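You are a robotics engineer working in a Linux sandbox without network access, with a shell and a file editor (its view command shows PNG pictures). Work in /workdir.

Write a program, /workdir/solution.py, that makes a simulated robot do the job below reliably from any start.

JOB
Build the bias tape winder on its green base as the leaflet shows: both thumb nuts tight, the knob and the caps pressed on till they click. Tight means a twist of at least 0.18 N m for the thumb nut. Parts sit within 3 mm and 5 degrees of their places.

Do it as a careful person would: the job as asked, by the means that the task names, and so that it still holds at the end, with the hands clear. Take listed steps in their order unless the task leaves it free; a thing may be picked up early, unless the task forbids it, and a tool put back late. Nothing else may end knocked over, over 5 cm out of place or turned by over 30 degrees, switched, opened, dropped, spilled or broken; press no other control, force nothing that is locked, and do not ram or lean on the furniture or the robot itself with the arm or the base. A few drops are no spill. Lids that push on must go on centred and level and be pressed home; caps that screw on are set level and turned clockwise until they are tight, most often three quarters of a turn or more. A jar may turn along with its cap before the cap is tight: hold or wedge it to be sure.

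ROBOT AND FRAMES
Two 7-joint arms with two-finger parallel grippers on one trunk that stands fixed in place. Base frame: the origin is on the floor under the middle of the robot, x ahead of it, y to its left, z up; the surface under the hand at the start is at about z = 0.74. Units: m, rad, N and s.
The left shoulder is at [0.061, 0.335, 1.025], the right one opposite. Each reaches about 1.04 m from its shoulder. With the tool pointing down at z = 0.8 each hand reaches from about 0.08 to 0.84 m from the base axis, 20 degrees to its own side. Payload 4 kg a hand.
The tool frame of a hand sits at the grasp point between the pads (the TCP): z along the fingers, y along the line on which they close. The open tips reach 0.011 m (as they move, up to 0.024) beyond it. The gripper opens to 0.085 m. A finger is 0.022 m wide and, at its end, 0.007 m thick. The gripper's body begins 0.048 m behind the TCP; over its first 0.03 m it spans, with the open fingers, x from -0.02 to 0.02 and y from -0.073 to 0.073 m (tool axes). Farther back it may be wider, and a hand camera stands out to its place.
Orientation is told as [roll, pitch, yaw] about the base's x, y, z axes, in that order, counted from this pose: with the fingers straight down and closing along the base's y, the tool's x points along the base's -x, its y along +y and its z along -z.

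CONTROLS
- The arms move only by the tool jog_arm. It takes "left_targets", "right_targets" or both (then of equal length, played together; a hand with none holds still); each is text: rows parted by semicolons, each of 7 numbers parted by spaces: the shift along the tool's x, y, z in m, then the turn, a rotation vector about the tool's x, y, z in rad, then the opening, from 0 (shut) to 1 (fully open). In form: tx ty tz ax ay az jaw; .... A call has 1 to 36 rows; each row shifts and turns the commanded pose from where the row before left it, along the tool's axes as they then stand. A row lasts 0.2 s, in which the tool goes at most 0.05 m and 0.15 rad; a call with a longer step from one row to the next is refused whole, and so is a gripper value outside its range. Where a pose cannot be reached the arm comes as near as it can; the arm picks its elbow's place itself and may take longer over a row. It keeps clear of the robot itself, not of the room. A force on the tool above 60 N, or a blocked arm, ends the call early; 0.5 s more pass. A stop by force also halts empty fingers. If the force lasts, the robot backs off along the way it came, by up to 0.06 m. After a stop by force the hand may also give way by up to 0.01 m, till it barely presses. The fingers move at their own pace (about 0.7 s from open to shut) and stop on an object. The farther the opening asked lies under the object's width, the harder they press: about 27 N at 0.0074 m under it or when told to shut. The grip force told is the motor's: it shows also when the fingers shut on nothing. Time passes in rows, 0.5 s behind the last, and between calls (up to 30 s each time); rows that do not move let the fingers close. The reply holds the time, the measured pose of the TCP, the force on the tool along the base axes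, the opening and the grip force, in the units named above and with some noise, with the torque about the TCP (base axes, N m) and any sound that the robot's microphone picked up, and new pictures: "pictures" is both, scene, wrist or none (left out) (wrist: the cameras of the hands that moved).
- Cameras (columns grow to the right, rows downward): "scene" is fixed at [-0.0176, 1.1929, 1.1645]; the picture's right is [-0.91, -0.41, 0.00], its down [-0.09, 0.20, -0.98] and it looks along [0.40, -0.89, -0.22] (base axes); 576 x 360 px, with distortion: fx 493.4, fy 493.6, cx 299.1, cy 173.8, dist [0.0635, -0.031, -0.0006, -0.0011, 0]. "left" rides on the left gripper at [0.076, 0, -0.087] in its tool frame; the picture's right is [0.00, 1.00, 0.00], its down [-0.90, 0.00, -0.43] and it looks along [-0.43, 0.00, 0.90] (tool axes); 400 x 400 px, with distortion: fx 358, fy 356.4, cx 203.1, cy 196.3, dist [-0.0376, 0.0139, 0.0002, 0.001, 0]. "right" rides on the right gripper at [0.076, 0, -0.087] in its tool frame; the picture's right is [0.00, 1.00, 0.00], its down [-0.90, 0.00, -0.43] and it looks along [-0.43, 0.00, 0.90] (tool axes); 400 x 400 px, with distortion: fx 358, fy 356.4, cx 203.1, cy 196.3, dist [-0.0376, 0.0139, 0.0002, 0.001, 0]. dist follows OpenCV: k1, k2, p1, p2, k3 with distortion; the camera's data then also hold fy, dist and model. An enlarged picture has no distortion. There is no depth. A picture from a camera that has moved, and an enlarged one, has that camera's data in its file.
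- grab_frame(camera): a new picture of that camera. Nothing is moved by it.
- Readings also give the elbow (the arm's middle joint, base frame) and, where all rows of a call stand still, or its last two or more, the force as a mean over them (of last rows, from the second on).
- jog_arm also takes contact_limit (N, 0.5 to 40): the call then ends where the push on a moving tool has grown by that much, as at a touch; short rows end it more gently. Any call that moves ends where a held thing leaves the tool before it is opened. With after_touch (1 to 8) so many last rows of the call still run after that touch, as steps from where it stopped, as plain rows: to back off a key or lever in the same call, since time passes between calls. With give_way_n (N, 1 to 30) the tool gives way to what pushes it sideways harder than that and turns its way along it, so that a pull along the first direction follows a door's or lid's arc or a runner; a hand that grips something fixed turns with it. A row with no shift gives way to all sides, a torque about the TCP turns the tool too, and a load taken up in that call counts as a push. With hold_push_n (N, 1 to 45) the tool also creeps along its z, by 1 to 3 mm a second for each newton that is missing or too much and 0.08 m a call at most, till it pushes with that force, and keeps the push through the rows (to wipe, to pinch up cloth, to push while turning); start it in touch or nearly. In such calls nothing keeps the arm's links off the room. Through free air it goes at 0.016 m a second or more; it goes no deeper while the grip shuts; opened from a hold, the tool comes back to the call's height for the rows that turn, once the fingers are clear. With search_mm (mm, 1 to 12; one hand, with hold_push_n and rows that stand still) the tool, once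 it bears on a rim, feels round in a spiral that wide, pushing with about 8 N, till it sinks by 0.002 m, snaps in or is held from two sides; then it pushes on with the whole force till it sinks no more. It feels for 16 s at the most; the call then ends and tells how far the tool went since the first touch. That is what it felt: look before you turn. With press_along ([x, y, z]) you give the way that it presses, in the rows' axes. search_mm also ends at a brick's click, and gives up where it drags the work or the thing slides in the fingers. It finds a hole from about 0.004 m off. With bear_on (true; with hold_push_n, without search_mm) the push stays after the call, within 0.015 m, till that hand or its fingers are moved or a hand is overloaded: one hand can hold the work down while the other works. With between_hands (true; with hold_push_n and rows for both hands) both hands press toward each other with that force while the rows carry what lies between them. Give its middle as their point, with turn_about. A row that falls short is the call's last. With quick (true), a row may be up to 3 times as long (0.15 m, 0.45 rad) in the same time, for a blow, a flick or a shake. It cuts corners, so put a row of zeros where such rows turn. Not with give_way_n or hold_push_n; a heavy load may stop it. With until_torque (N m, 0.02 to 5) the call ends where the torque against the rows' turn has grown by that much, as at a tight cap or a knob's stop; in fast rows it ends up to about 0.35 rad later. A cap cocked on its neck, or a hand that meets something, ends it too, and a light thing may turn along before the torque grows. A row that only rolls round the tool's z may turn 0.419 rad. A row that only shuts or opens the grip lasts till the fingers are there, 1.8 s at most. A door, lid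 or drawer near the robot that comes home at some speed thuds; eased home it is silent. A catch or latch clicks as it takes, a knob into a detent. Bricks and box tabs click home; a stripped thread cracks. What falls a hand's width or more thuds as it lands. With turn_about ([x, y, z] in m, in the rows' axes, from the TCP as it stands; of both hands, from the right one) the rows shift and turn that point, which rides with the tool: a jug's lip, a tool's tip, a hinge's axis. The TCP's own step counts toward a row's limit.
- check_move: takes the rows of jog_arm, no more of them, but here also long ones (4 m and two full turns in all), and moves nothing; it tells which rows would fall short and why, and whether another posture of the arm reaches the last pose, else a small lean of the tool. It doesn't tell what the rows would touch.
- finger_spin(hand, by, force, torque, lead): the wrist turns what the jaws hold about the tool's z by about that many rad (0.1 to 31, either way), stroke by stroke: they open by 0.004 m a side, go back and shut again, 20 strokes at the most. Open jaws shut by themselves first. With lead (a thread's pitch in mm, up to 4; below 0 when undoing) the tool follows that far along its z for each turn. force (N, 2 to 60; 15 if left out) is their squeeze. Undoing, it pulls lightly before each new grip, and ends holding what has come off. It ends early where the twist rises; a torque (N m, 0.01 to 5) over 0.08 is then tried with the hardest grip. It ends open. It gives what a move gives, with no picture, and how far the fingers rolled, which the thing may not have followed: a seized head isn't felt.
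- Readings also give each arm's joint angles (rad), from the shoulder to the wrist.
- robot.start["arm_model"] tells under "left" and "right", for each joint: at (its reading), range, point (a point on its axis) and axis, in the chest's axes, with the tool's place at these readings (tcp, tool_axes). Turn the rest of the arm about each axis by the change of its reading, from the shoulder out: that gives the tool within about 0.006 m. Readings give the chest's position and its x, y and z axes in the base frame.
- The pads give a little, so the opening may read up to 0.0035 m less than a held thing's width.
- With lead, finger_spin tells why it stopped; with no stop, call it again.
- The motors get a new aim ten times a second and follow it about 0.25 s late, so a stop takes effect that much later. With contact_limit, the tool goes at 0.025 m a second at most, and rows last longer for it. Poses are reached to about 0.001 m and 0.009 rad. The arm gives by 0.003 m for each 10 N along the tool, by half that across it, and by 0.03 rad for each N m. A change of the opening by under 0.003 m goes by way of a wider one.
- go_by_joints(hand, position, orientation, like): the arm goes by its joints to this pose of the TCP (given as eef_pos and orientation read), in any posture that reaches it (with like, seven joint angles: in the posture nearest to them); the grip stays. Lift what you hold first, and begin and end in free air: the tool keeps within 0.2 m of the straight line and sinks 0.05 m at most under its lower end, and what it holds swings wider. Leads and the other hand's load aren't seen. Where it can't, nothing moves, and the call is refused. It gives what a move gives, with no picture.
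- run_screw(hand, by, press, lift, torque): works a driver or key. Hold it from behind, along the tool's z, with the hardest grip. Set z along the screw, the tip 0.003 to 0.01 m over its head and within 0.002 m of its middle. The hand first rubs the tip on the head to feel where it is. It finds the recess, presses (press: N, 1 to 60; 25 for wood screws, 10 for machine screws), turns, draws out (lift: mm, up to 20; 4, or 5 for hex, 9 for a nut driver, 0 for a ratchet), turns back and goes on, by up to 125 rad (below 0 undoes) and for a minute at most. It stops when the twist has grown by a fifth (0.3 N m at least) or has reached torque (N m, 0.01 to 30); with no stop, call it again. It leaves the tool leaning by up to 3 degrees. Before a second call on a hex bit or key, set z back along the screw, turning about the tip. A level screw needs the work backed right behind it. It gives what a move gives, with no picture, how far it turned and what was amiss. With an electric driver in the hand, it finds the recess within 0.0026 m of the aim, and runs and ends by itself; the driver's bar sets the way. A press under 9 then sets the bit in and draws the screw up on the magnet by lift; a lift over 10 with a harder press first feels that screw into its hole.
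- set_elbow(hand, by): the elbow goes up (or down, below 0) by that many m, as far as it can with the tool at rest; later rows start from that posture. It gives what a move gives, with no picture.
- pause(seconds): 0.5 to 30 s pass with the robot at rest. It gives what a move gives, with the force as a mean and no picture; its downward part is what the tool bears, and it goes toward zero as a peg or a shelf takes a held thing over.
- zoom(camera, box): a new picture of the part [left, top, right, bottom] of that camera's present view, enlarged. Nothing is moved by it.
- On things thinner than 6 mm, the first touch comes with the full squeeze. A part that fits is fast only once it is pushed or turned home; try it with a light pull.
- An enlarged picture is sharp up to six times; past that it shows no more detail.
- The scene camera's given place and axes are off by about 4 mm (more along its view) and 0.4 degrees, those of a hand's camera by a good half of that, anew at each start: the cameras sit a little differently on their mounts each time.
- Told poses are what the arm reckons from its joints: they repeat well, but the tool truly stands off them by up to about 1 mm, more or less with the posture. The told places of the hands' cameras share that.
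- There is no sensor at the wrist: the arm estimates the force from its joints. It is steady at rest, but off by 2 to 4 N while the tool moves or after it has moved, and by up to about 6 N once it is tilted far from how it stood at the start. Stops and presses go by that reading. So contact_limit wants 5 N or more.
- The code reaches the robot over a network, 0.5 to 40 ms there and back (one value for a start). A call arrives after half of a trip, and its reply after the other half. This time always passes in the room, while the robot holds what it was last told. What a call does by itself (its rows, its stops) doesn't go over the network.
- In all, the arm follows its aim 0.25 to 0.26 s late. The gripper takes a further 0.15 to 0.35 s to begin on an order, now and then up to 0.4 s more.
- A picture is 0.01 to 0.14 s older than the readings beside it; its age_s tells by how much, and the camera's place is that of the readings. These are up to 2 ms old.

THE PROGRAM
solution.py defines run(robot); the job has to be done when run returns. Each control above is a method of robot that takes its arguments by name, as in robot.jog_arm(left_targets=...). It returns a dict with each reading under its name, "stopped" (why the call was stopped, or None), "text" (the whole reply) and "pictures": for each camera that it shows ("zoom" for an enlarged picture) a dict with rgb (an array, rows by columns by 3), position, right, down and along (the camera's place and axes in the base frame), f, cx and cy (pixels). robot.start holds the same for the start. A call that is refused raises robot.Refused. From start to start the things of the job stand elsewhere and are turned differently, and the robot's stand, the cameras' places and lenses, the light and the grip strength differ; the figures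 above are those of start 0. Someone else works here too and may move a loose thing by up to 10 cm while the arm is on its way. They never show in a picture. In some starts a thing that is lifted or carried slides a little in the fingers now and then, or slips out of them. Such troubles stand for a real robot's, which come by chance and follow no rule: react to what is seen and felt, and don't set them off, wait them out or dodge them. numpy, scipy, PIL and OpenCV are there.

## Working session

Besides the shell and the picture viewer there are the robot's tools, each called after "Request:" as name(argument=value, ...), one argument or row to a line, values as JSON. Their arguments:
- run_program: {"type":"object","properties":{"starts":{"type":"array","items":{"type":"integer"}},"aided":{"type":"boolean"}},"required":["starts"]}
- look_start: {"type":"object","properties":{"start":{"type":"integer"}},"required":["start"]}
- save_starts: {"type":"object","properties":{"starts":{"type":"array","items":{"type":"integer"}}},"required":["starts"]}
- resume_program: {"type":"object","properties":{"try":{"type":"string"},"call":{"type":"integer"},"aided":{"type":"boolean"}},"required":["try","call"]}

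Start 0 reads:
clock: 0.0
left_eef_pos: [0.4408, 0.1302, 1.0869]
left_orientation: [-0.002, 0.0, 0.0]
left_force: [0.0, 0.0, 0.0]
left_torque: [0.0, 0.0, 0.0]
left_finger_gap: 0.0851
left_finger_force: 0.1
left_joint angles: [0.103, 0.33, -0.543, 1.377, 0.169, 1.478, 2.503]
left_elbow: [0.1929, 0.3219, 1.4239]
right_eef_pos: [0.4984, -0.2161, 1.0347]
right_orientation: [0.0, 0.0, 0.0]
right_force: [0.0, 0.0, 0.0]
right_torque: [0.0, 0.0, 0.0]
right_finger_gap: 0.0851
right_finger_force: 0.0
right_joint angles: [-0.267, 0.478, -0.822, 1.431, 0.351, 1.384, 2.578]
right_elbow: [0.241, -0.387, 1.401]
chest position: [-0.0, 0.0002, 1.0247]
chest axes: [[1.0, -0.0002, 0.0], [0.0002, 1.0, 0.0], [0.0, 0.0, 1.0]]
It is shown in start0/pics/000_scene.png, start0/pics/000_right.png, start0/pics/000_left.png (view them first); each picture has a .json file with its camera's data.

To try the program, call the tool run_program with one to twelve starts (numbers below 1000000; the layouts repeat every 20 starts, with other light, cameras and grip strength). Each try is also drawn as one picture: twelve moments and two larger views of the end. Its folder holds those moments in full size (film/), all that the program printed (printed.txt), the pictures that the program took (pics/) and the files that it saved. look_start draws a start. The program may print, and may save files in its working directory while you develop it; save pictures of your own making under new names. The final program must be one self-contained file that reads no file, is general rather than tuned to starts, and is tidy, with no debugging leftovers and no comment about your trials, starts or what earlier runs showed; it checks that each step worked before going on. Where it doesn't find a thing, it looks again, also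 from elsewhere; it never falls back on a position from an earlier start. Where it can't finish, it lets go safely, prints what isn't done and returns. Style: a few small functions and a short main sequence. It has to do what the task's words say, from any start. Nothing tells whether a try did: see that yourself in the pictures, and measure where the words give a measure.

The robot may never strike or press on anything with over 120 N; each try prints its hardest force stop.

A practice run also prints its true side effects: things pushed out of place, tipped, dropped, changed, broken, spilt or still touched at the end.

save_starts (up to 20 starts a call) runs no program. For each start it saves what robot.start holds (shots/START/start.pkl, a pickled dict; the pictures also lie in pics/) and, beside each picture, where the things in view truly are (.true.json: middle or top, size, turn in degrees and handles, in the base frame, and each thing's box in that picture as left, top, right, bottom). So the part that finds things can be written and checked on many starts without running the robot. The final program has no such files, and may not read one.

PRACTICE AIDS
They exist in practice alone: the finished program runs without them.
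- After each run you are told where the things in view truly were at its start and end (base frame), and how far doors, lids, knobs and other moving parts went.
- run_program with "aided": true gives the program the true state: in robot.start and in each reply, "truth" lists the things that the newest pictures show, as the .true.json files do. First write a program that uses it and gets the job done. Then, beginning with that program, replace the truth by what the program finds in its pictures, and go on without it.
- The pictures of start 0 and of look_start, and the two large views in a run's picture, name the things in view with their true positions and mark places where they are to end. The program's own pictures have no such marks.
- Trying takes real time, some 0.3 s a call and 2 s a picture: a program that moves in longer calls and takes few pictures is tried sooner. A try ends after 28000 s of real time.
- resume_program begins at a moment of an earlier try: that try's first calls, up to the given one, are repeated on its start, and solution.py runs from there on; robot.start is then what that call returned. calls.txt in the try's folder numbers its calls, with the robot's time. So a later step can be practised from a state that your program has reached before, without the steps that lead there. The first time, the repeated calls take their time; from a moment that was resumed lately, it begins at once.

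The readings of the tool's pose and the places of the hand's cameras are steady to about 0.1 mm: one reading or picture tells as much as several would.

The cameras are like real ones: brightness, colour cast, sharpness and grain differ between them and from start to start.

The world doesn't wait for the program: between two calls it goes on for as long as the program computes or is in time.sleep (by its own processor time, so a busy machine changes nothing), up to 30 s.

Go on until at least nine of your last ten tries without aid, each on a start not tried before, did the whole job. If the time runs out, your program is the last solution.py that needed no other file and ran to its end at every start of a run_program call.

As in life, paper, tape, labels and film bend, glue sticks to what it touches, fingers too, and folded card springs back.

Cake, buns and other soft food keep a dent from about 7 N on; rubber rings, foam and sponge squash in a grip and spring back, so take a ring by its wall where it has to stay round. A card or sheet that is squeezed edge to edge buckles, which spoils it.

```bash
cd /workdir; ls -laR . | head -50; cat start0/pics/*.json; nproc; free -g; python3 -V
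```

```text
.:
total 16
drwxr-xr-x  4 agent agent 4096 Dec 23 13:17 .
drwxr-xr-x 22 root  root  4096 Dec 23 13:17 ..
drwxr-xr-x  2 agent agent 4096 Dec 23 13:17 pics
drwxr-xr-x  3 agent agent 4096 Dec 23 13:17 start0

./pics:
total 8
drwxr-xr-x 2 agent agent 4096 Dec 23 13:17 .
drwxr-xr-x 4 agent agent 4096 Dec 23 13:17 ..

./start0:
total 12
drwxr-xr-x 3 agent agent 4096 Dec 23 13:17 .
drwxr-xr-x 4 agent agent 4096 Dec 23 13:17 ..
drwxr-xr-x 2 agent agent 4096 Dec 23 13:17 pics

./start0/pics:
total 716
drwxr-xr-x 2 agent agent   4096 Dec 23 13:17 .
drwxr-xr-x 3 agent agent   4096 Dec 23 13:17 ..
-rw-r--r-- 1 agent agent    270 Jan  1  1970 000_left.json
-rw-r--r-- 1 agent agent 232222 Jan  1  1970 000_left.png
-rw-r--r-- 1 agent agent    270 Jan  1  1970 000_right.json
-rw-r--r-- 1 agent agent 206641 Jan  1  1970 000_right.png
-rw-r--r-- 1 agent agent    279 Jan  1  1970 000_scene.json
-rw-r--r-- 1 agent agent 270193 Jan  1  1970 000_scene.png
{"position": [0.3655, 0.1305, 1.1738], "right": [-0.0, 1.0, -0.0008], "down": [0.9028, 0.0003, 0.4301], "along": [0.4301, -0.0007, -0.9028], "f": 358.0, "cx": 203.1, "cy": 196.3, "fy": 356.4, "dist": [-0.0376, 0.0139, 0.0002, 0.001, 0], "model": "radial", "age_s": 0.12}{"position": [0.4223, -0.2161, 1.1218], "right": [-0.0011, 1.0, -0.0002], "down": [0.9029, 0.0011, 0.43], "along": [0.43, 0.0003, -0.9029], "f": 358.0, "cx": 203.1, "cy": 196.3, "fy": 356.4, "dist": [-0.0376, 0.0139, 0.0002, 0.001, 0], "model": "radial", "age_s": 0.116}{"position": [-0.0176, 1.1929, 1.1645], "right": [-0.9116, -0.4111, 0.0], "down": [-0.0904, 0.2005, -0.9755], "along": [0.4011, -0.8893, -0.2199], "f": 493.4, "cx": 299.1, "cy": 173.8, "fy": 493.6, "dist": [0.0635, -0.031, -0.0006, -0.0011, 0], "model": "radial", "age_s": 0.104}2
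               total        used        free      shared  buff/cache   available
Mem:               3           0           3           0           0           3
Swap:              0           0           0
Python 3.13.15
```

View /workdir/start0/pics/000_scene.png

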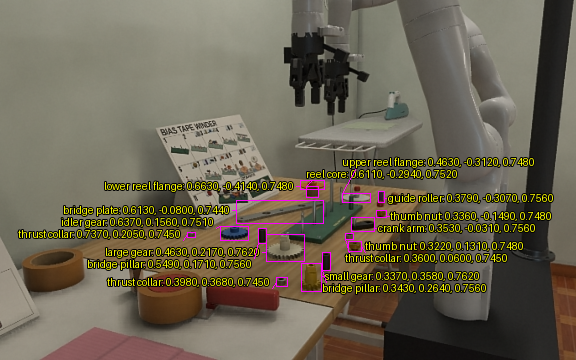

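View /workdir/start0/pics/000_right.png

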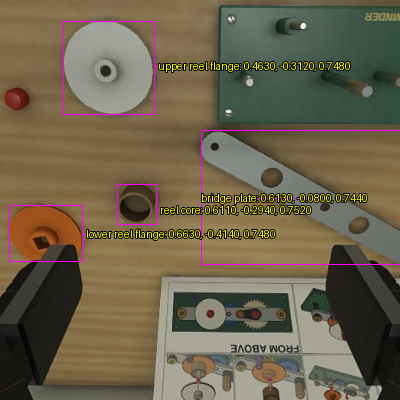

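View /workdir/start0/pics/000_left.png

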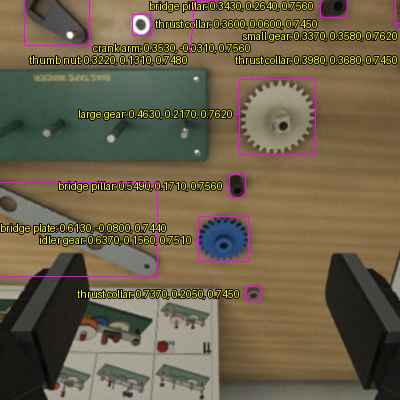

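Request:
save_starts(
  starts=[0,1,2,3,4,5,6,7,8,9,10,11,12,13,14,15,16,17,18,19],
)

```text
shots/0: start.pkl, pics/000_scene.true.json, pics/000_right.true.json, pics/000_left.true.json
shots/1: start.pkl, pics/000_scene.true.json, pics/000_right.true.json, pics/000_left.true.json
shots/2: start.pkl, pics/000_scene.true.json, pics/000_right.true.json, pics/000_left.true.json
shots/3: start.pkl, pics/000_scene.true.json, pics/000_right.true.json, pics/000_left.true.json
shots/4: start.pkl, pics/000_scene.true.json, pics/000_right.true.json, pics/000_left.true.json
shots/5: start.pkl, pics/000_scene.true.json, pics/000_right.true.json, pics/000_left.true.json
shots/6: start.pkl, pics/000_scene.true.json, pics/000_right.true.json, pics/000_left.true.json
shots/7: start.pkl, pics/000_scene.true.json, pics/000_right.true.json, pics/000_left.true.json
shots/8: start.pkl, pics/000_scene.true.json, pics/000_right.true.json, pics/000_left.true.json
shots/9: start.pkl, pics/000_scene.true.json, pics/000_right.true.json, pics/000_left.true.json
shots/10: start.pkl, pics/000_scene.true.json, pics/000_right.true.json, pics/000_left.true.json
shots/11: start.pkl, pics/000_scene.true.json, pics/000_right.true.json, pics/000_left.true.json
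shots/12: start.pkl, pics/000_scene.true.json, pics/000_right.true.json, pics/000_left.true.json
shots/13: start.pkl, pics/000_scene.true.json, pics/000_right.true.json, pics/000_left.true.json
shots/14: start.pkl, pics/000_scene.true.json, pics/000_right.true.json, pics/000_left.true.json
shots/15: start.pkl, pics/000_scene.true.json, pics/000_right.true.json, pics/000_left.true.json
shots/16: start.pkl, pics/000_scene.true.json, pics/000_right.true.json, pics/000_left.true.json
shots/17: start.pkl, pics/000_scene.true.json, pics/000_right.true.json, pics/000_left.true.json
shots/18: start.pkl, pics/000_scene.true.json, pics/000_right.true.json, pics/000_left.true.json
shots/19: start.pkl, pics/000_scene.true.json, pics/000_right.true.json, pics/000_left.true.json
```

```bash
cd /workdir; ls shots/0 shots/0/pics; cat shots/0/pics/000_scene.true.json; echo; cat shots/0/pics/000_right.true.json; echo; python3 -c "
import pickle
d=pickle.load(open('shots/0/start.pkl','rb'))
for k,v in d.items():
    if k=='pictures':
        for c,p in v.items(): print(c,{a:(b if a!='rgb' else b.shape) for a,b in p.items()})
    else: print(k,':',v)
"; pip list 2>/dev/null; which gcc g++ cc
```

```text
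shots/0:
pics
start.pkl

shots/0/pics:
000_left.json
000_left.png
000_left.true.json
000_right.json
000_right.png
000_right.true.json
000_scene.json
000_scene.png
000_scene.true.json
{"time_s": 0.0, "things": [{"name": "thrust collar", "centre": [0.398, 0.368, 0.745], "size": [0.02, 0.02, 0.01], "yaw": -70.0, "tilt": 0, "foot_top_z": [0.74, 0.75], "box": [276, 277, 287, 286]}, {"name": "thrust collar", "centre": [0.737, 0.205, 0.745], "size": [0.02, 0.02, 0.01], "yaw": -124.0, "tilt": 0, "foot_top_z": [0.74, 0.75], "box": [187, 232, 195, 237]}, {"name": "thrust collar", "centre": [0.36, 0.06, 0.745], "size": [0.02, 0.02, 0.01], "yaw": -48.0, "tilt": 0, "foot_top_z": [0.74, 0.75], "box": [345, 233, 353, 239]}, {"name": "large gear", "centre": [0.463, 0.217, 0.762], "size": [0.089, 0.089, 0.045], "yaw": 104.0, "tilt": 0, "foot_top_z": [0.74, 0.785], "box": [266, 234, 304, 261]}, {"name": "idler gear", "centre": [0.637, 0.156, 0.751], "size": [0.071, 0.071, 0.022], "yaw": 45.0, "tilt": 0, "foot_top_z": [0.74, 0.762], "box": [220, 226, 248, 240]}, {"name": "small gear", "centre": [0.337, 0.358, 0.762], "size": [0.041, 0.041, 0.045], "yaw": -146.0, "tilt": 0, "foot_top_z": [0.74, 0.785], "box": [301, 263, 321, 291]}, {"name": "bridge pillar", "centre": [0.343, 0.264, 0.756], "size": [0.018, 0.018, 0.033], "yaw": 44.0, "tilt": 0, "foot_top_z": [0.74, 0.773], "box": [322, 252, 330, 270]}, {"name": "bridge pillar", "centre": [0.549, 0.171, 0.756], "size": [0.018, 0.018, 0.033], "yaw": -128.0, "tilt": 0, "foot_top_z": [0.74, 0.773], "box": [258, 228, 266, 243]}, {"name": "bridge plate", "centre": [0.613, -0.08, 0.744], "size": [0.315, 0.038, 0.008], "yaw": 61.0, "tilt": 0, "foot_top_z": [0.74, 0.748], "box": [236, 200, 323, 223]}, {"name": "crank arm", "centre": [0.353, -0.031, 0.756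], "size": [0.071, 0.034, 0.033], "yaw": 52.0, "tilt": 0, "foot_top_z": [0.74, 0.773], "box": [351, 217, 374, 231]}, {"name": "lower reel flange", "centre": [0.663, -0.414, 0.748], "size": [0.09, 0.09, 0.016], "yaw": -167.0, "tilt": 0, "foot_top_z": [0.74, 0.756], "box": [300, 180, 324, 189]}, {"name": "reel core", "centre": [0.611, -0.294, 0.752], "size": [0.041, 0.041, 0.025], "yaw": -103.0, "tilt": 0, "foot_top_z": [0.74, 0.765], "box": [306, 186, 318, 197]}, {"name": "upper reel flange", "centre": [0.463, -0.312, 0.748], "size": [0.09, 0.09, 0.016], "yaw": 12.0, "tilt": 0, "foot_top_z": [0.74, 0.756], "box": [342, 193, 370, 202]}, {"name": "guide roller", "centre": [0.379, -0.307, 0.756], "size": [0.018, 0.018, 0.032], "yaw": 17.0, "tilt": 0, "foot_top_z": [0.74, 0.772], "box": [378, 191, 384, 202]}, {"name": "thumb nut", "centre": [0.322, 0.131, 0.748], "size": [0.028, 0.028, 0.016], "yaw": -155.0, "tilt": 0, "foot_top_z": [0.74, 0.756], "box": [348, 241, 361, 251]}, {"name": "thumb nut", "centre": [0.336, -0.149, 0.748], "size": [0.028, 0.028, 0.016], "yaw": 147.0, "tilt": 0, "foot_top_z": [0.74, 0.756], "box": [376, 210, 386, 217]}]}
{"time_s": 0.0, "things": [{"name": "thrust collar", "centre": [0.398, 0.368, 0.745], "size": [0.02, 0.02, 0.01], "yaw": -70.0, "tilt": 0, "foot_top_z": [0.74, 0.75]}, {"name": "thrust collar", "centre": [0.737, 0.205, 0.745], "size": [0.02, 0.02, 0.01], "yaw": -124.0, "tilt": 0, "foot_top_z": [0.74, 0.75]}, {"name": "thrust collar", "centre": [0.36, 0.06, 0.745], "size": [0.02, 0.02, 0.01], "yaw": -48.0, "tilt": 0, "foot_top_z": [0.74, 0.75]}, {"name": "large gear", "centre": [0.463, 0.217, 0.762], "size": [0.089, 0.089, 0.045], "yaw": 104.0, "tilt": 0, "foot_top_z": [0.74, 0.785]}, {"name": "idler gear", "centre": [0.637, 0.156, 0.751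], "size": [0.071, 0.071, 0.022], "yaw": 45.0, "tilt": 0, "foot_top_z": [0.74, 0.762]}, {"name": "small gear", "centre": [0.337, 0.358, 0.762], "size": [0.041, 0.041, 0.045], "yaw": -146.0, "tilt": 0, "foot_top_z": [0.74, 0.785]}, {"name": "bridge pillar", "centre": [0.343, 0.264, 0.756], "size": [0.018, 0.018, 0.033], "yaw": 44.0, "tilt": 0, "foot_top_z": [0.74, 0.773]}, {"name": "bridge pillar", "centre": [0.549, 0.171, 0.756], "size": [0.018, 0.018, 0.033], "yaw": -128.0, "tilt": 0, "foot_top_z": [0.74, 0.773]}, {"name": "bridge plate", "centre": [0.613, -0.08, 0.744], "size": [0.315, 0.038, 0.008], "yaw": 61.0, "tilt": 0, "foot_top_z": [0.74, 0.748], "box": [201, 130, 411, 264]}, {"name": "crank arm", "centre": [0.353, -0.031, 0.756], "size": [0.071, 0.034, 0.033], "yaw": 52.0, "tilt": 0, "foot_top_z": [0.74, 0.773]}, {"name": "lower reel flange", "centre": [0.663, -0.414, 0.748], "size": [0.09, 0.09, 0.016], "yaw": -167.0, "tilt": 0, "foot_top_z": [0.74, 0.756], "box": [9, 205, 82, 261]}, {"name": "reel core", "centre": [0.611, -0.294, 0.752], "size": [0.041, 0.041, 0.025], "yaw": -103.0, "tilt": 0, "foot_top_z": [0.74, 0.765], "box": [117, 184, 156, 224]}, {"name": "upper reel flange", "centre": [0.463, -0.312, 0.748], "size": [0.09, 0.09, 0.016], "yaw": 12.0, "tilt": 0, "foot_top_z": [0.74, 0.756], "box": [63, 21, 154, 114]}, {"name": "guide roller", "centre": [0.379, -0.307, 0.756], "size": [0.018, 0.018, 0.032], "yaw": 17.0, "tilt": 0, "foot_top_z": [0.74, 0.772]}, {"name": "thumb nut", "centre": [0.322, 0.131, 0.748], "size": [0.028, 0.028, 0.016], "yaw": -155.0, "tilt": 0, "foot_top_z": [0.74, 0.756]}, {"name": "thumb nut", "centre": [0.336, -0.149, 0.748], "size": [0.028, 0.028, 0.016], "yaw": 147.0, "tilt": 0, "foot_top_z": [0.74, 0.756]}]}
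stopped : None
text : clock: 0.0
left_eef_pos: [0.4408, 0.1302, 1.0869]
left_orientation: [-0.002, 0.0, 0.0]
left_force: [0.0, 0.0, 0.0]
left_torque: [0.0, 0.0, 0.0]
left_finger_gap: 0.0851
left_finger_force: 0.1
left_joint angles: [0.103, 0.33, -0.543, 1.377, 0.169, 1.478, 2.503]
left_elbow: [0.1929, 0.3219, 1.4239]
right_eef_pos: [0.4984, -0.2161, 1.0347]
right_orientation: [0.0, 0.0, 0.0]
right_force: [0.0, 0.0, 0.0]
right_torque: [0.0, 0.0, 0.0]
right_finger_gap: 0.0851
right_finger_force: 0.0
right_joint angles: [-0.267, 0.478, -0.822, 1.431, 0.351, 1.384, 2.578]
right_elbow: [0.241, -0.387, 1.401]
chest position: [-0.0, 0.0002, 1.0247]
chest axes: [[1.0, -0.0002, 0.0], [0.0002, 1.0, 0.0], [0.0, 0.0, 1.0]]
clock : 0.0
left_eef_pos : [0.4408, 0.1302, 1.0869]
left_orientation : [-0.002, 0.0, 0.0]
left_force : [0.0, 0.0, 0.0]
left_torque : [0.0, 0.0, 0.0]
left_finger_gap : 0.0851
left_finger_force : 0.1
left_joint angles : [0.103, 0.33, -0.543, 1.377, 0.169, 1.478, 2.503]
left_elbow : [0.1929, 0.3219, 1.4239]
right_eef_pos : [0.4984, -0.2161, 1.0347]
right_orientation : [0.0, 0.0, 0.0]
right_force : [0.0, 0.0, 0.0]
right_torque : [0.0, 0.0, 0.0]
right_finger_gap : 0.0851
right_finger_force : 0.0
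right_joint angles : [-0.267, 0.478, -0.822, 1.431, 0.351, 1.384, 2.578]
right_elbow : [0.241, -0.387, 1.401]
chest position : [-0.0, 0.0002, 1.0247]
chest axes : [[1.0, -0.0002, 0.0], [0.0002, 1.0, 0.0], [0.0, 0.0, 1.0]]
scene {'position': array([-0.0176,  1.1929,  1.1645]), 'right': array([-0.9116, -0.4111,  0.    ]), 'down': array([-0.0904,  0.2005, -0.9755]), 'along': array([ 0.4011, -0.8893, -0.2199]), 'f': 493.4, 'cx': 299.1, 'cy': 173.8, 'fy': 493.6, 'dist': array([ 0.0635, -0.031 , -0.0006, -0.0011,  0.    ]), 'model': 'radial', 'age_s': 0.104, 'rgb': (360, 576, 3)}
right {'position': array([ 0.4223, -0.2161,  1.1218]), 'right': array([-1.1e-03,  1.0e+00, -2.0e-04]), 'down': array([0.9029, 0.0011, 0.43  ]), 'along': array([ 4.300e-01,  3.000e-04, -9.029e-01]), 'f': 358.0, 'cx': 203.1, 'cy': 196.3, 'fy': 356.4, 'dist': array([-0.0376,  0.0139,  0.0002,  0.001 ,  0.    ]), 'model': 'radial', 'age_s': 0.116, 'rgb': (400, 400, 3)}
left {'position': array([0.3655, 0.1305, 1.1738]), 'right': array([-0.e+00,  1.e+00, -8.e-04]), 'down': array([9.028e-01, 3.000e-04, 4.301e-01]), 'along': array([ 4.301e-01, -7.000e-04, -9.028e-01]), 'f': 358.0, 'cx': 203.1, 'cy': 196.3, 'fy': 356.4, 'dist': array([-0.0376,  0.0139,  0.0002,  0.001 ,  0.    ]), 'model': 'radial', 'age_s': 0.12, 'rgb': (400, 400, 3)}
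arm_model : {'left': {'at': [0.10367, 0.33004, -0.5435, 1.37794, 0.1686, 1.47917, 2.50333], 'range': [[-3.05433, 3.05433], [-2.19911, 2.19911], [-3.05433, 3.05433], [0.03491, 2.53073], [-3.05433, 3.05433], [-2.04204, 2.04204], [-3.05433, 3.05433]], 'point': [[0.06, 0.33, -0.1284], [0.0606, 0.3353, 0.0], [0.129, 0.3346, 0.199], [0.1932, 0.3225, 0.3991], [0.3562, 0.1937, 0.3813], [0.4408, 0.1307, 0.3716], [0.4408, 0.1304, 0.2042]], 'axis': [[0.0, 0.0, -1.0], [0.1034, 0.9946, 0.0], [0.3223, -0.0335, 0.946], [0.5751, 0.8008, -0.1676], [0.7998, -0.5934, -0.0908], [0.5958, 0.8031, -0.0005], [0.0003, -0.0009, -1.0]], 'slides': [False, False, False, False, False, False, False], 'tcp': [0.4408, 0.1303, 0.0621], 'tool_axes': [[-1.0, 0.0001, -0.0003], [0.0001, 1.0, -0.0009], [0.0003, -0.0009, -1.0]]}, 'right': {'at': [-0.26616, 0.4777, -0.82257, 1.43134, 0.35011, 1.38335, 2.5775], 'range': [[-3.05433, 3.05433], [-2.19911, 2.19911], [-3.05433, 3.05433], [0.03491, 2.53073], [-3.05433, 3.05433], [-2.04204, 2.04204], [-3.05433, 3.05433]], 'point': [[0.06, -0.33, -0.1284], [0.0586, -0.3352, 0.0], [0.1502, -0.3668, 0.1868], [0.2407, -0.387, 0.3758], [0.4107, -0.272, 0.3391], [0.4986, -0.2162, 0.3194], [0.4985, -0.216, 0.152]], 'axis': [[0.0, 0.0, 1.0], [0.2631, 0.9648, 0.0], [-0.4435, 0.1209, -0.8881], [-0.449, 0.8276, 0.3369], [-0.8298, -0.526, 0.1863], [-0.5354, 0.8446, 0.0], [-0.0001, 0.0, 1.0]], 'slides': [False, False, False, False, False, False, False], 'tcp': [0.4985, -0.216, 0.0099], 'tool_axes': [[-1.0, -0.0008, -0.0001], [-0.0008, 1.0, 0.0], [0.0001, 0.0, -1.0]]}}which: no gcc in (/usr/local/sbin:/usr/local/bin:/usr/sbin:/usr/bin:/sbin:/bin)
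which: no g++ in (/usr/local/sbin:/usr/local/bin:/usr/sbin:/usr/bin:/sbin:/bin)
which: no cc in (/usr/local/sbin:/usr/local/bin:/usr/sbin:/usr/bin:/sbin:/bin)
```

```bash
cd /workdir; python3 -c "
import numpy, scipy, cv2, PIL; print(numpy.__version__, scipy.__version__, cv2.__version__, PIL.__version__)
import pkgutil; print([m.name for m in pkgutil.iter_modules() if 'site-packages' in str(m.module_finder)])"
cat > montage.py <<'E'
import sys, cv2, numpy as np
def montage(ims, cols, out=None, size=None, labels=None):
    ims=[cv2.imread(i) if isinstance(i,str) else i for i in ims]
    if size: ims=[cv2.resize(i,(int(i.shape[1]*size/max(i.shape[:2])),int(i.shape[0]*size/max(i.shape[:2]))),interpolation=cv2.INTER_AREA if max(i.shape[:2])>size else cv2.INTER_CUBIC) for i in ims]
    h=max(i.shape[0] for i in ims); w=max(i.shape[1] for i in ims)
    rows=(len(ims)+cols-1)//cols
    M=np.zeros((rows*h,cols*w,3),np.uint8)
    for k,i in enumerate(ims):
        r,c=divmod(k,cols); M[r*h:r*h+i.shape[0],c*w:c*w+i.shape[1]]=i
        if labels: cv2.putText(M,str(labels[k]),(c*w+3,r*h+14),0,0.45,(0,255,255),1)
    if out: cv2.imwrite(out,M)
    return M
if __name__=='__main__':
    import os
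    montage(sys.argv[4:],int(sys.argv[2]),sys.argv[1],int(sys.argv[3]) or None,[os.path.basename(a)[:-4] for a in sys.argv[4:]])
E
mkdir -p v; python3 montage.py v/s.png 3 0 shots/{0,1,2,3,4,5,6,7,8}/pics/000_scene.png
python3 - <<'E'
import json,pickle
for s in range(20):
    d=pickle.load(open(f'/workdir/shots/{s}/start.pkl','rb'))
    t=json.load(open(f'/workdir/shots/{s}/pics/000_scene.true.json'))['things']
    print(s,d['left_eef_pos'],d['left_orientation'],d['right_eef_pos'],d['right_orientation'],d['chest position'],d['pictures']['scene']['position'],len(t), t[0]['foot_top_z'], d['pictures']['left']['f'])
E
```

```text
2.3.5 1.16.1 4.12.0 12.3.0
['OpenGL', 'PIL', 'absl', 'etils', 'fsspec', 'glfw', 'importlib_resources', 'mujoco', 'numpy', 'scipy', 'typing_extensions', 'zipp']
0 [0.4408, 0.1302, 1.0869] [-0.002, 0.0, 0.0] [0.4984, -0.2161, 1.0347] [0.0, 0.0, 0.0] [-0.0, 0.0002, 1.0247] [-0.0176  1.1929  1.1645] 16 [0.74, 0.75] 358.0
1 [0.5, 0.2137, 1.0407] [-0.002, 0.0, 0.002] [0.4193, -0.1906, 1.1043] [0.002, -0.003, -0.002] [-0.0, 0.0, 1.0248] [ 0.1073 -0.9005  1.2605] 16 [0.74, 0.75] 358.0
2 [0.463, 0.2846, 1.089] [0.0, 0.0, 0.0] [0.4511, -0.0902, 1.0677] [0.0, 0.0, 0.0] [-0.0002, 0.0001, 1.0249] [0.1199 0.877  1.3432] 16 [0.74, 0.75] 358.0
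3 [0.5362, 0.407, 1.0314] [0.0, 0.0, 0.0] [0.3673, -0.0808, 1.1359] [0.0, 0.0, 0.0] [-0.0, -0.0002, 1.0248] [0.1102 0.8477 1.2668] 16 [0.74, 0.75] 358.0
4 [0.4775, 0.2602, 1.0542] [0.0, -0.002, 0.002] [0.4181, -0.1911, 1.1309] [0.0, 0.0, 0.0] [0.0001, -0.0, 1.0249] [0.2812 0.9957 1.2182] 16 [0.74, 0.75] 358.0
5 [0.4553, 0.06, 1.1345] [0.0, 0.0, -0.002] [0.4253, -0.3388, 1.089] [0.0, 0.0, 0.002] [0.0001, -0.0001, 1.0247] [-0.0307 -0.9881  1.1324] 16 [0.74, 0.75] 358.0
6 [0.4609, 0.2875, 1.0613] [0.0, -0.001, 0.0] [0.4441, -0.1191, 1.0815] [0.0, 0.0, 0.0] [0.0001, -0.0003, 1.0248] [-0.0494  0.7961  1.1631] 16 [0.74, 0.75] 358.0
7 [0.432, 0.3304, 1.111] [0.0, -0.002, 0.002] [0.4514, -0.0873, 1.0748] [0.0, 0.0, 0.0] [-0.0001, 0.0, 1.0248] [-0.0183  0.8765  1.1584] 16 [0.74, 0.75] 358.0
8 [0.424, 0.1778, 1.0782] [0.0, -0.002, 0.0] [0.4264, -0.1724, 1.1215] [0.0, -0.002, 0.0] [0.0002, -0.0001, 1.0249] [0.1518 0.7791 1.3065] 16 [0.74, 0.75] 358.0
9 [0.4096, 0.2083, 1.1339] [0.0, -0.002, -0.002] [0.5153, -0.1726, 1.0291] [0.0, 0.0, -0.002] [-0.0001, -0.0, 1.0248] [-0.0394  0.7996  1.2658] 16 [0.74, 0.75] 358.0
10 [0.4094, 0.2092, 1.0858] [0.0, 0.0, 0.0] [0.4016, -0.2241, 1.1023] [0.0, 0.0, 0.0] [-0.0002, 0.0, 1.0249] [0.0772 0.7649 1.1661] 16 [0.74, 0.75] 358.0
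11 [0.4466, 0.3102, 1.0811] [0.0, 0.0, 0.0] [0.4412, -0.1299, 1.1198] [-0.002, -0.004, 0.0] [0.0001, 0.0, 1.0247] [-0.1676  1.1472  1.1816] 16 [0.74, 0.75] 358.0
12 [0.4222, 0.1815, 1.0839] [0.0, 0.0, 0.0] [0.4369, -0.1424, 1.1197] [0.0, 0.0, 0.0] [-0.0001, -0.0001, 1.0248] [-0.0569  0.7881  1.1705] 16 [0.74, 0.75] 358.0
13 [0.5061, 0.1978, 1.0352] [0.0, 0.0, 0.0] [0.5014, -0.2099, 1.0422] [0.0, 0.0, 0.0] [0.0001, -0.0001, 1.0248] [0.3324 0.8305 1.2975] 16 [0.74, 0.75] 358.0
14 [0.4147, 0.1976, 1.0895] [0.0, -0.002, 0.0] [0.4221, -0.1831, 1.0671] [0.0, -0.002, -0.002] [0.0, -0.0, 1.0248] [0.0323 0.7764 1.2347] 16 [0.74, 0.75] 358.0
15 [0.4404, 0.1332, 1.1307] [0.0, 0.0, -0.002] [0.4877, -0.2403, 1.069] [0.0, 0.0, -0.002] [0.0001, 0.0, 1.0247] [0.0434 0.7954 1.2456] 16 [0.74, 0.75] 358.0
16 [0.4223, 0.3423, 1.1234] [-0.002, -0.002, -0.003] [0.3749, -0.0316, 1.0471] [0.0, 0.0, 0.0] [-0.0001, -0.0001, 1.0247] [-9.0000e-04  7.5880e-01  1.2609e+00] 16 [0.74, 0.75] 358.0
17 [0.4343, 0.1497, 1.0839] [0.0, 0.0, 0.0] [0.4208, -0.1851, 1.0879] [0.002, 0.0, 0.0] [0.0001, 0.0002, 1.0249] [ 0.1546 -0.9154  1.2411] 16 [0.74, 0.75] 358.0
18 [0.4541, 0.0706, 1.0898] [0.0, 0.0, 0.0] [0.3958, -0.2346, 1.115] [0.0, 0.0, 0.0] [-0.0, -0.0, 1.0247] [ 0.0902 -0.9649  1.1642] 16 [0.74, 0.75] 358.0
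19 [0.4397, 0.1354, 1.1155] [0.0, 0.0, 0.0] [0.4296, -0.1634, 1.1066] [0.0, 0.0, -0.002] [0.0001, 0.0002, 1.0249] [0.0709 0.8153 1.2515] 16 [0.74, 0.75] 358.0
```

View /workdir/v/s.png

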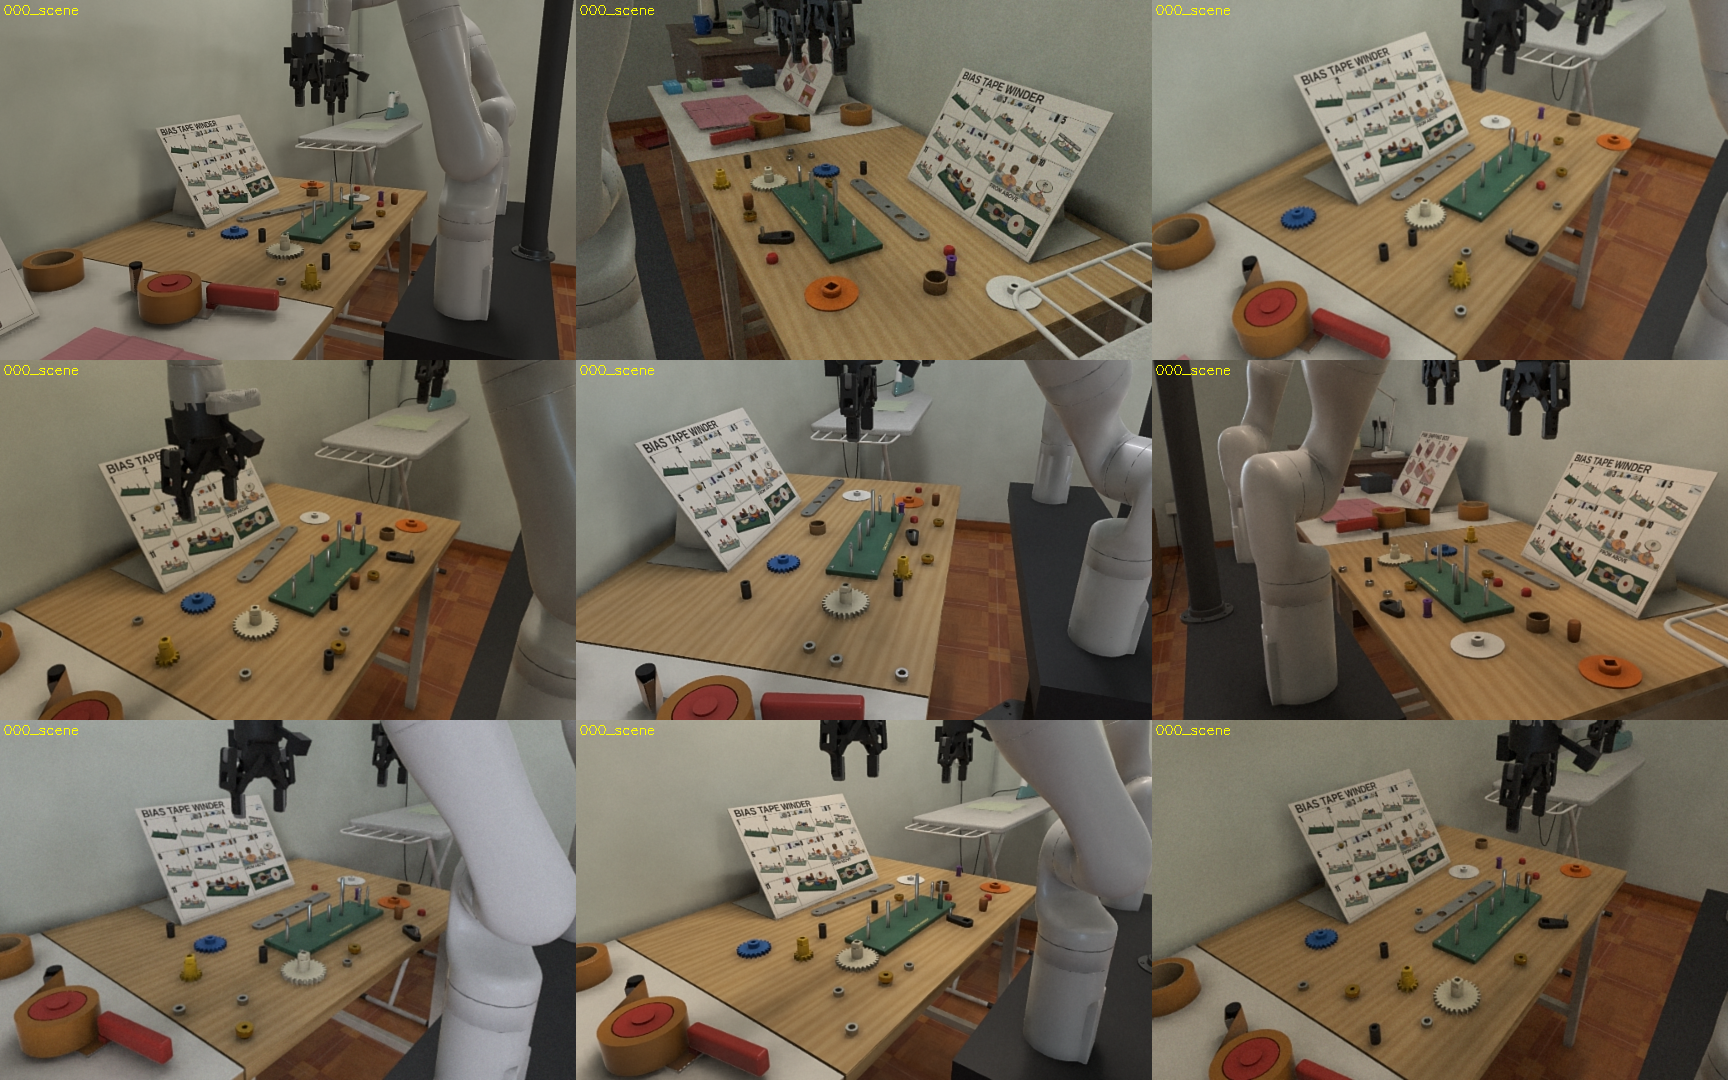

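```bash
cd /workdir; cat > lib0.py <<'E'
import numpy as np, cv2, pickle, time
from scipy.spatial.transform import Rotation as Rot
R0=np.diag([-1.,1,-1])
def rot(rpy): return Rot.from_euler('xyz',rpy).as_matrix()@R0
class Arm:
    def __init__(s,robot,name):
        s.r=robot; s.n=name; s.update(robot.start); s.jaw=min(1,robot.start[name+'_finger_gap']/0.085)
    def update(s,o):
        s.o=o; s.p=np.array(o[s.n+'_eef_pos']); s.R=rot(o[s.n+'_orientation'])
    def rows(s,wps,v=0.045,w=0.14):
        p,R=s.p.copy(),s.R.copy(); out=[]
        for (q,Q,j) in wps:
            q=np.array(q,float); rv=Rot.from_matrix(R.T@Q).as_rotvec()
            n=max(1,int(np.ceil(max(np.linalg.norm(q-p)/v,np.linalg.norm(rv)/w))))
            d=(q-p)/n
            for i in range(n):
                out.append([*(R.T@d),*(rv/n),j]); R=R@Rot.from_rotvec(rv/n).as_matrix()
            p=q
        return out
    def send(s,rows,**kw):
        o=s.r.jog_arm(**{s.n+'_targets':'; '.join(' '.join('%.6f'%x for x in r) for r in rows)},**kw); s.update(o); s.jaw=rows[-1][6]
        if o['stopped']: print('STOP',o['stopped'])
        return o
    def go(s,p,R=None,jaw=None,v=0.045,**kw):
        rows=s.rows([(p,s.R if R is None else R,s.jaw if jaw is None else jaw)],v)
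        while len(rows)>36:
            s.send(rows[:36]); rows=s.rows([(p,s.R if R is None else R,s.jaw if jaw is None else jaw)],v)
        return s.send(rows,**kw)
E
cat lib0.py > solution.py; cat >> solution.py <<'E'
def run(robot):
    print(robot.start.get('truth'))
    L=Arm(robot,'left'); R=Arm(robot,'right')
    L.go([0.4,0.4,1.1])
    o=R.go([0.6,-0.04,1.05],rot([0,-0.6,0]),pictures='both')
    print(o['text']); print(o.keys())
    for i in range(3):
        for j in range(3):
            o=robot.zoom(camera='right',box=[i*125,j*125,i*125+150,j*125+150])
    print(o['text']); print({a:(b if a!='rgb' else b.shape) for a,b in o['pictures']['zoom'].items()})
    print(o.get('truth'))
E
```

```text
(no output)
```

Request:
run_program(
  starts=[0],
  aided=true,
)

```text
start 0: the program ran to its end; ended at 5 s after 11 calls; force stops 0; side effects: none; picture: runs/002_start0/film.png
truly, at the start (base frame, m): thrust collar middle [0.398, 0.368, 0.745], turned -70.0 degrees; thrust collar middle [0.737, 0.205, 0.745], turned -124.0 degrees; thrust collar middle [0.36, 0.06, 0.745], turned -48.0 degrees; large gear middle [0.463, 0.217, 0.762], turned 104.0 degrees; idler gear middle [0.637, 0.156, 0.751], turned 45.0 degrees; small gear middle [0.337, 0.358, 0.762], turned -146.0 degrees; bridge pillar middle [0.343, 0.264, 0.756], turned 44.0 degrees; bridge pillar middle [0.549, 0.171, 0.756], turned -128.0 degrees; bridge plate middle [0.613, -0.08, 0.744], turned 61.0 degrees; crank arm middle [0.353, -0.031, 0.756], turned 52.0 degrees; lower reel flange middle [0.663, -0.414, 0.748], turned -167.0 degrees; reel core middle [0.611, -0.294, 0.752], turned -103.0 degrees; upper reel flange middle [0.463, -0.312, 0.748], turned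 12.0 degrees; guide roller middle [0.379, -0.307, 0.756], turned 17.0 degrees; thumb nut middle [0.322, 0.131, 0.748], turned -155.0 degrees; thumb nut middle [0.336, -0.149, 0.748], turned 147.0 degrees
truly, at the end (base frame, m): thrust collar middle [0.398, 0.368, 0.745], turned -70.0 degrees; thrust collar middle [0.737, 0.205, 0.745], turned -124.0 degrees; thrust collar middle [0.36, 0.06, 0.745], turned -48.0 degrees; large gear middle [0.463, 0.217, 0.762], turned 104.0 degrees; idler gear middle [0.637, 0.156, 0.751], turned 45.0 degrees; small gear middle [0.337, 0.358, 0.762], turned -146.0 degrees; bridge pillar middle [0.343, 0.264, 0.756], turned 44.0 degrees; bridge pillar middle [0.549, 0.171, 0.756], turned -128.0 degrees; bridge plate middle [0.613, -0.08, 0.744], turned 61.0 degrees; crank arm middle [0.353, -0.031, 0.756], turned 52.0 degrees; lower reel flange middle [0.663, -0.414, 0.748], turned -167.0 degrees; reel core middle [0.611, -0.294, 0.752], turned -103.0 degrees; upper reel flange middle [0.463, -0.312, 0.748], turned 12.0 degrees; guide roller middle [0.379, -0.307, 0.756], turned 17.0 degrees; thumb nut middle [0.322, 0.131, 0.748], turned -155.0 degrees; thumb nut middle [0.336, -0.149, 0.748], turned 147.0 degrees
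ight': array([-0.0021,  1.    ,  0.0027]), 'down': array([ 0.5015, -0.0013,  0.8652]), 'along': array([ 0.8652,  0.0032, -0.5015]), 'f': 928.8, 'cx': -120.6, 'cy': -140.2, 'age_s': 0.105, 'rgb': (400, 400, 3)}
[{'name': 'thrust collar', 'centre': [0.398, 0.368, 0.745], 'size': [0.02, 0.02, 0.01], 'yaw': -70.0, 'tilt': 0, 'foot_top_z': [0.74, 0.75]}, {'name': 'thrust collar', 'centre': [0.737, 0.205, 0.745], 'size': [0.02, 0.02, 0.01], 'yaw': -124.0, 'tilt': 0, 'foot_top_z': [0.74, 0.75]}, {'name': 'thrust collar', 'centre': [0.36, 0.06, 0.745], 'size': [0.02, 0.02, 0.01], 'yaw': -48.0, 'tilt': 0, 'foot_top_z': [0.74, 0.75]}, {'name': 'large gear', 'centre': [0.463, 0.217, 0.762], 'size': [0.089, 0.089, 0.045], 'yaw': 104.0, 'tilt': 0, 'foot_top_z': [0.74, 0.785]}, {'name': 'idler gear', 'centre': [0.637, 0.156, 0.751], 'size': [0.071, 0.071, 0.022], 'yaw': 45.0, 'tilt': 0, 'foot_top_z': [0.74, 0.762]}, {'name': 'small gear', 'centre': [0.337, 0.358, 0.762], 'size': [0.041, 0.041, 0.045], 'yaw': -146.0, 'tilt': 0, 'foot_top_z': [0.74, 0.785]}, {'name': 'bridge pillar', 'centre': [0.343, 0.264, 0.756], 'size': [0.018, 0.018, 0.033], 'yaw': 44.0, 'tilt': 0, 'foot_top_z': [0.74, 0.773]}, {'name': 'bridge pillar', 'centre': [0.549, 0.171, 0.756], 'size': [0.018, 0.018, 0.033], 'yaw': -128.0, 'tilt': 0, 'foot_top_z': [0.74, 0.773]}, {'name': 'bridge plate', 'centre': [0.613, -0.08, 0.744], 'size': [0.315, 0.038, 0.008], 'yaw': 61.0, 'tilt': 0, 'foot_top_z': [0.74, 0.748]}, {'name': 'crank arm', 'centre': [0.353, -0.031, 0.756], 'size': [0.071, 0.034, 0.033], 'yaw': 52.0, 'tilt': 0, 'foot_top_z': [0.74, 0.773]}, {'name': 'lower reel flange', 'centre': [0.663, -0.414, 0.748], 'size': [0.09, 0.09, 0.016], 'yaw': -167.0, 'tilt': 0, 'foot_top_z': [0.74, 0.756]}, {'name': 'reel core',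 'centre': [0.611, -0.294, 0.752], 'size': [0.041, 0.041, 0.025], 'yaw': -103.0, 'tilt': 0, 'foot_top_z': [0.74, 0.765]}, {'name': 'upper reel flange', 'centre': [0.463, -0.312, 0.748], 'size': [0.09, 0.09, 0.016], 'yaw': 12.0, 'tilt': 0, 'foot_top_z': [0.74, 0.756]}, {'name': 'guide roller', 'centre': [0.379, -0.307, 0.756], 'size': [0.018, 0.018, 0.032], 'yaw': 17.0, 'tilt': 0, 'foot_top_z': [0.74, 0.772]}, {'name': 'thumb nut', 'centre': [0.322, 0.131, 0.748], 'size': [0.028, 0.028, 0.016], 'yaw': -155.0, 'tilt': 0, 'foot_top_z': [0.74, 0.756]}, {'name': 'thumb nut', 'centre': [0.336, -0.149, 0.748], 'size': [0.028, 0.028, 0.016], 'yaw': 147.0, 'tilt': 0, 'foot_top_z': [0.74, 0.756]}]
```

```bash
cd /workdir; ls runs/002_start0 runs/002_start0/*/; cat runs/002_start0/calls.txt | cut -c1-200; tail -n +2 runs/002_start0/printed.txt | cut -c1-400; python3 montage.py v/a.png 3 0 runs/002_start0/pics/*zoom*.png
```

```text
runs/002_start0:
calls.txt
film
film.png
pics
printed.txt
solution.py

runs/002_start0/film/:
00_0s.png
01_0s.png
02_0s.png
03_5s.png
04_5s.png
05_5s.png
06_5s.png
07_5s.png
08_5s.png
09_5s.png
10_5s.png
11_5s.png

runs/002_start0/pics/:
000_left.json
000_left.png
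000_right.json
000_right.png
000_scene.json
000_scene.png
002_right.json
002_right.png
002_scene.json
002_scene.png
003_zoom.json
003_zoom.png
004_zoom.json
004_zoom.png
005_zoom.json
005_zoom.png
006_zoom.json
006_zoom.png
007_zoom.json
007_zoom.png
008_zoom.json
008_zoom.png
009_zoom.json
009_zoom.png
010_zoom.json
010_zoom.png
011_zoom.json
011_zoom.png
1 2.6 s jog_arm
2 4.5 s jog_arm
3 4.6 s zoom
4 4.6 s zoom
5 4.7 s zoom
6 4.7 s zoom
7 4.8 s zoom
8 4.8 s zoom
9 4.9 s zoom
10 4.9 s zoom
11 5.0 s zoom
clock: 4.5
left_eef_pos: [0.4003, 0.3999, 1.1003]
left_orientation: [-0.002, 0.0, 0.0]
left_force: [-2.8, 1.7, 1.1]
left_torque: [-0.18, -0.35, 0.12]
left_finger_gap: 0.0851
left_finger_force: 0.0
left_joint angles: [-1.208, 0.269, -1.281, 1.571, 0.257, 1.494, 3.06]
left_elbow: [0.0879, 0.432, 1.4321]
right_eef_pos: [0.5994, -0.0395, 1.05]
right_orientation: [0.003, -0.6, 0.0]
right_force: [-1.0, -2.1, 0.2]
right_torque: [0.23, -0.01, -0.06]
right_finger_gap: 0.0851
right_finger_force: 0.1
right_joint angles: [0.271, 0.489, -0.625, 1.48, 0.873, 0.96, 1.95]
right_elbow: [0.249, -0.2842, 1.398]
right joints allow a turn about the tool's z of: [6.283, -1.222]
chest position: [-0.0, 0.0002, 1.0247]
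chest axes: [[1.0, 0.0001, 0.0], [-0.0001, 1.0, 0.0], [0.0, 0.0, 1.0]]
dict_keys(['stopped', 'text', 'clock', 'left_eef_pos', 'left_orientation', 'left_force', 'left_torque', 'left_finger_gap', 'left_finger_force', 'left_joint angles', 'left_elbow', 'right_eef_pos', 'right_orientation', 'right_force', 'right_torque', 'right_finger_gap', 'right_finger_force', 'right_joint angles', 'right_elbow', "right joints allow a turn about the tool's z of", 'chest position', 'che
2.59 times; it has an f, cx and cy of its own
{'position': array([ 0.4874, -0.0401,  1.0789]), 'right': array([-0.0021,  1.    ,  0.0027]), 'down': array([ 0.5015, -0.0013,  0.8652]), 'along': array([ 0.8652,  0.0032, -0.5015]), 'f': 928.8, 'cx': -120.6, 'cy': -140.2, 'age_s': 0.105, 'rgb': (400, 400, 3)}
[{'name': 'thrust collar', 'centre': [0.398, 0.368, 0.745], 'size': [0.02, 0.02, 0.01], 'yaw': -70.0, 'tilt': 0, 'foot_top_z': [0.74, 0.75]}, {'name': 'thrust collar', 'centre': [0.737, 0.205, 0.745], 'size': [0.02, 0.02, 0.01], 'yaw': -124.0, 'tilt': 0, 'foot_top_z': [0.74, 0.75]}, {'name': 'thrust collar', 'centre': [0.36, 0.06, 0.745], 'size': [0.02, 0.02, 0.01], 'yaw': -48.0, 'tilt': 0, 'foot_
```

View /workdir/v/a.png

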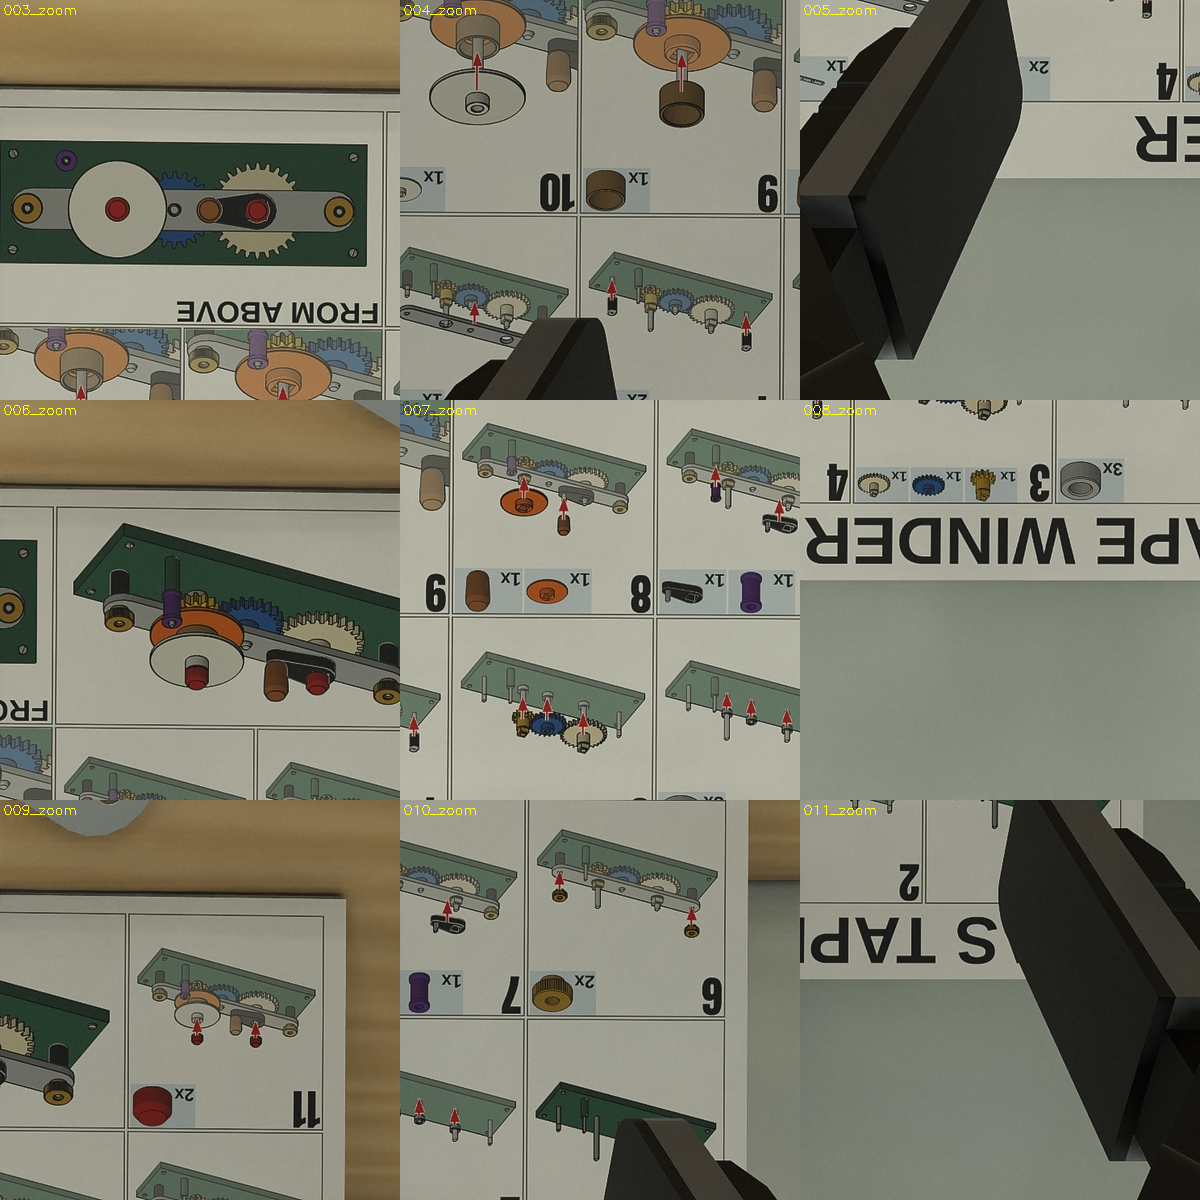

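```bash
cd /workdir; cat lib0.py > solution.py; cat >> solution.py <<'E'
def run(robot):
    L=Arm(robot,'left'); R=Arm(robot,'right')
    L.go([0.4,0.4,1.1])
    o=R.go([0.57,-0.04,1.12],rot([0,-0.75,0]),pictures='wrist')
    big=np.zeros((1600,2000,3),np.uint8)
    for i in range(5):
        for j in range(4):
            o=robot.zoom(camera='right',box=[i*80,j*80,i*80+80,j*80+80])
            big[j*400:j*400+400,i*400:i*400+400]=o['pictures']['zoom']['rgb'][:400,:400]
    cv2.imwrite('leaf.png',big[::-1,::-1,::-1])
E
```

```text
(no output)
```

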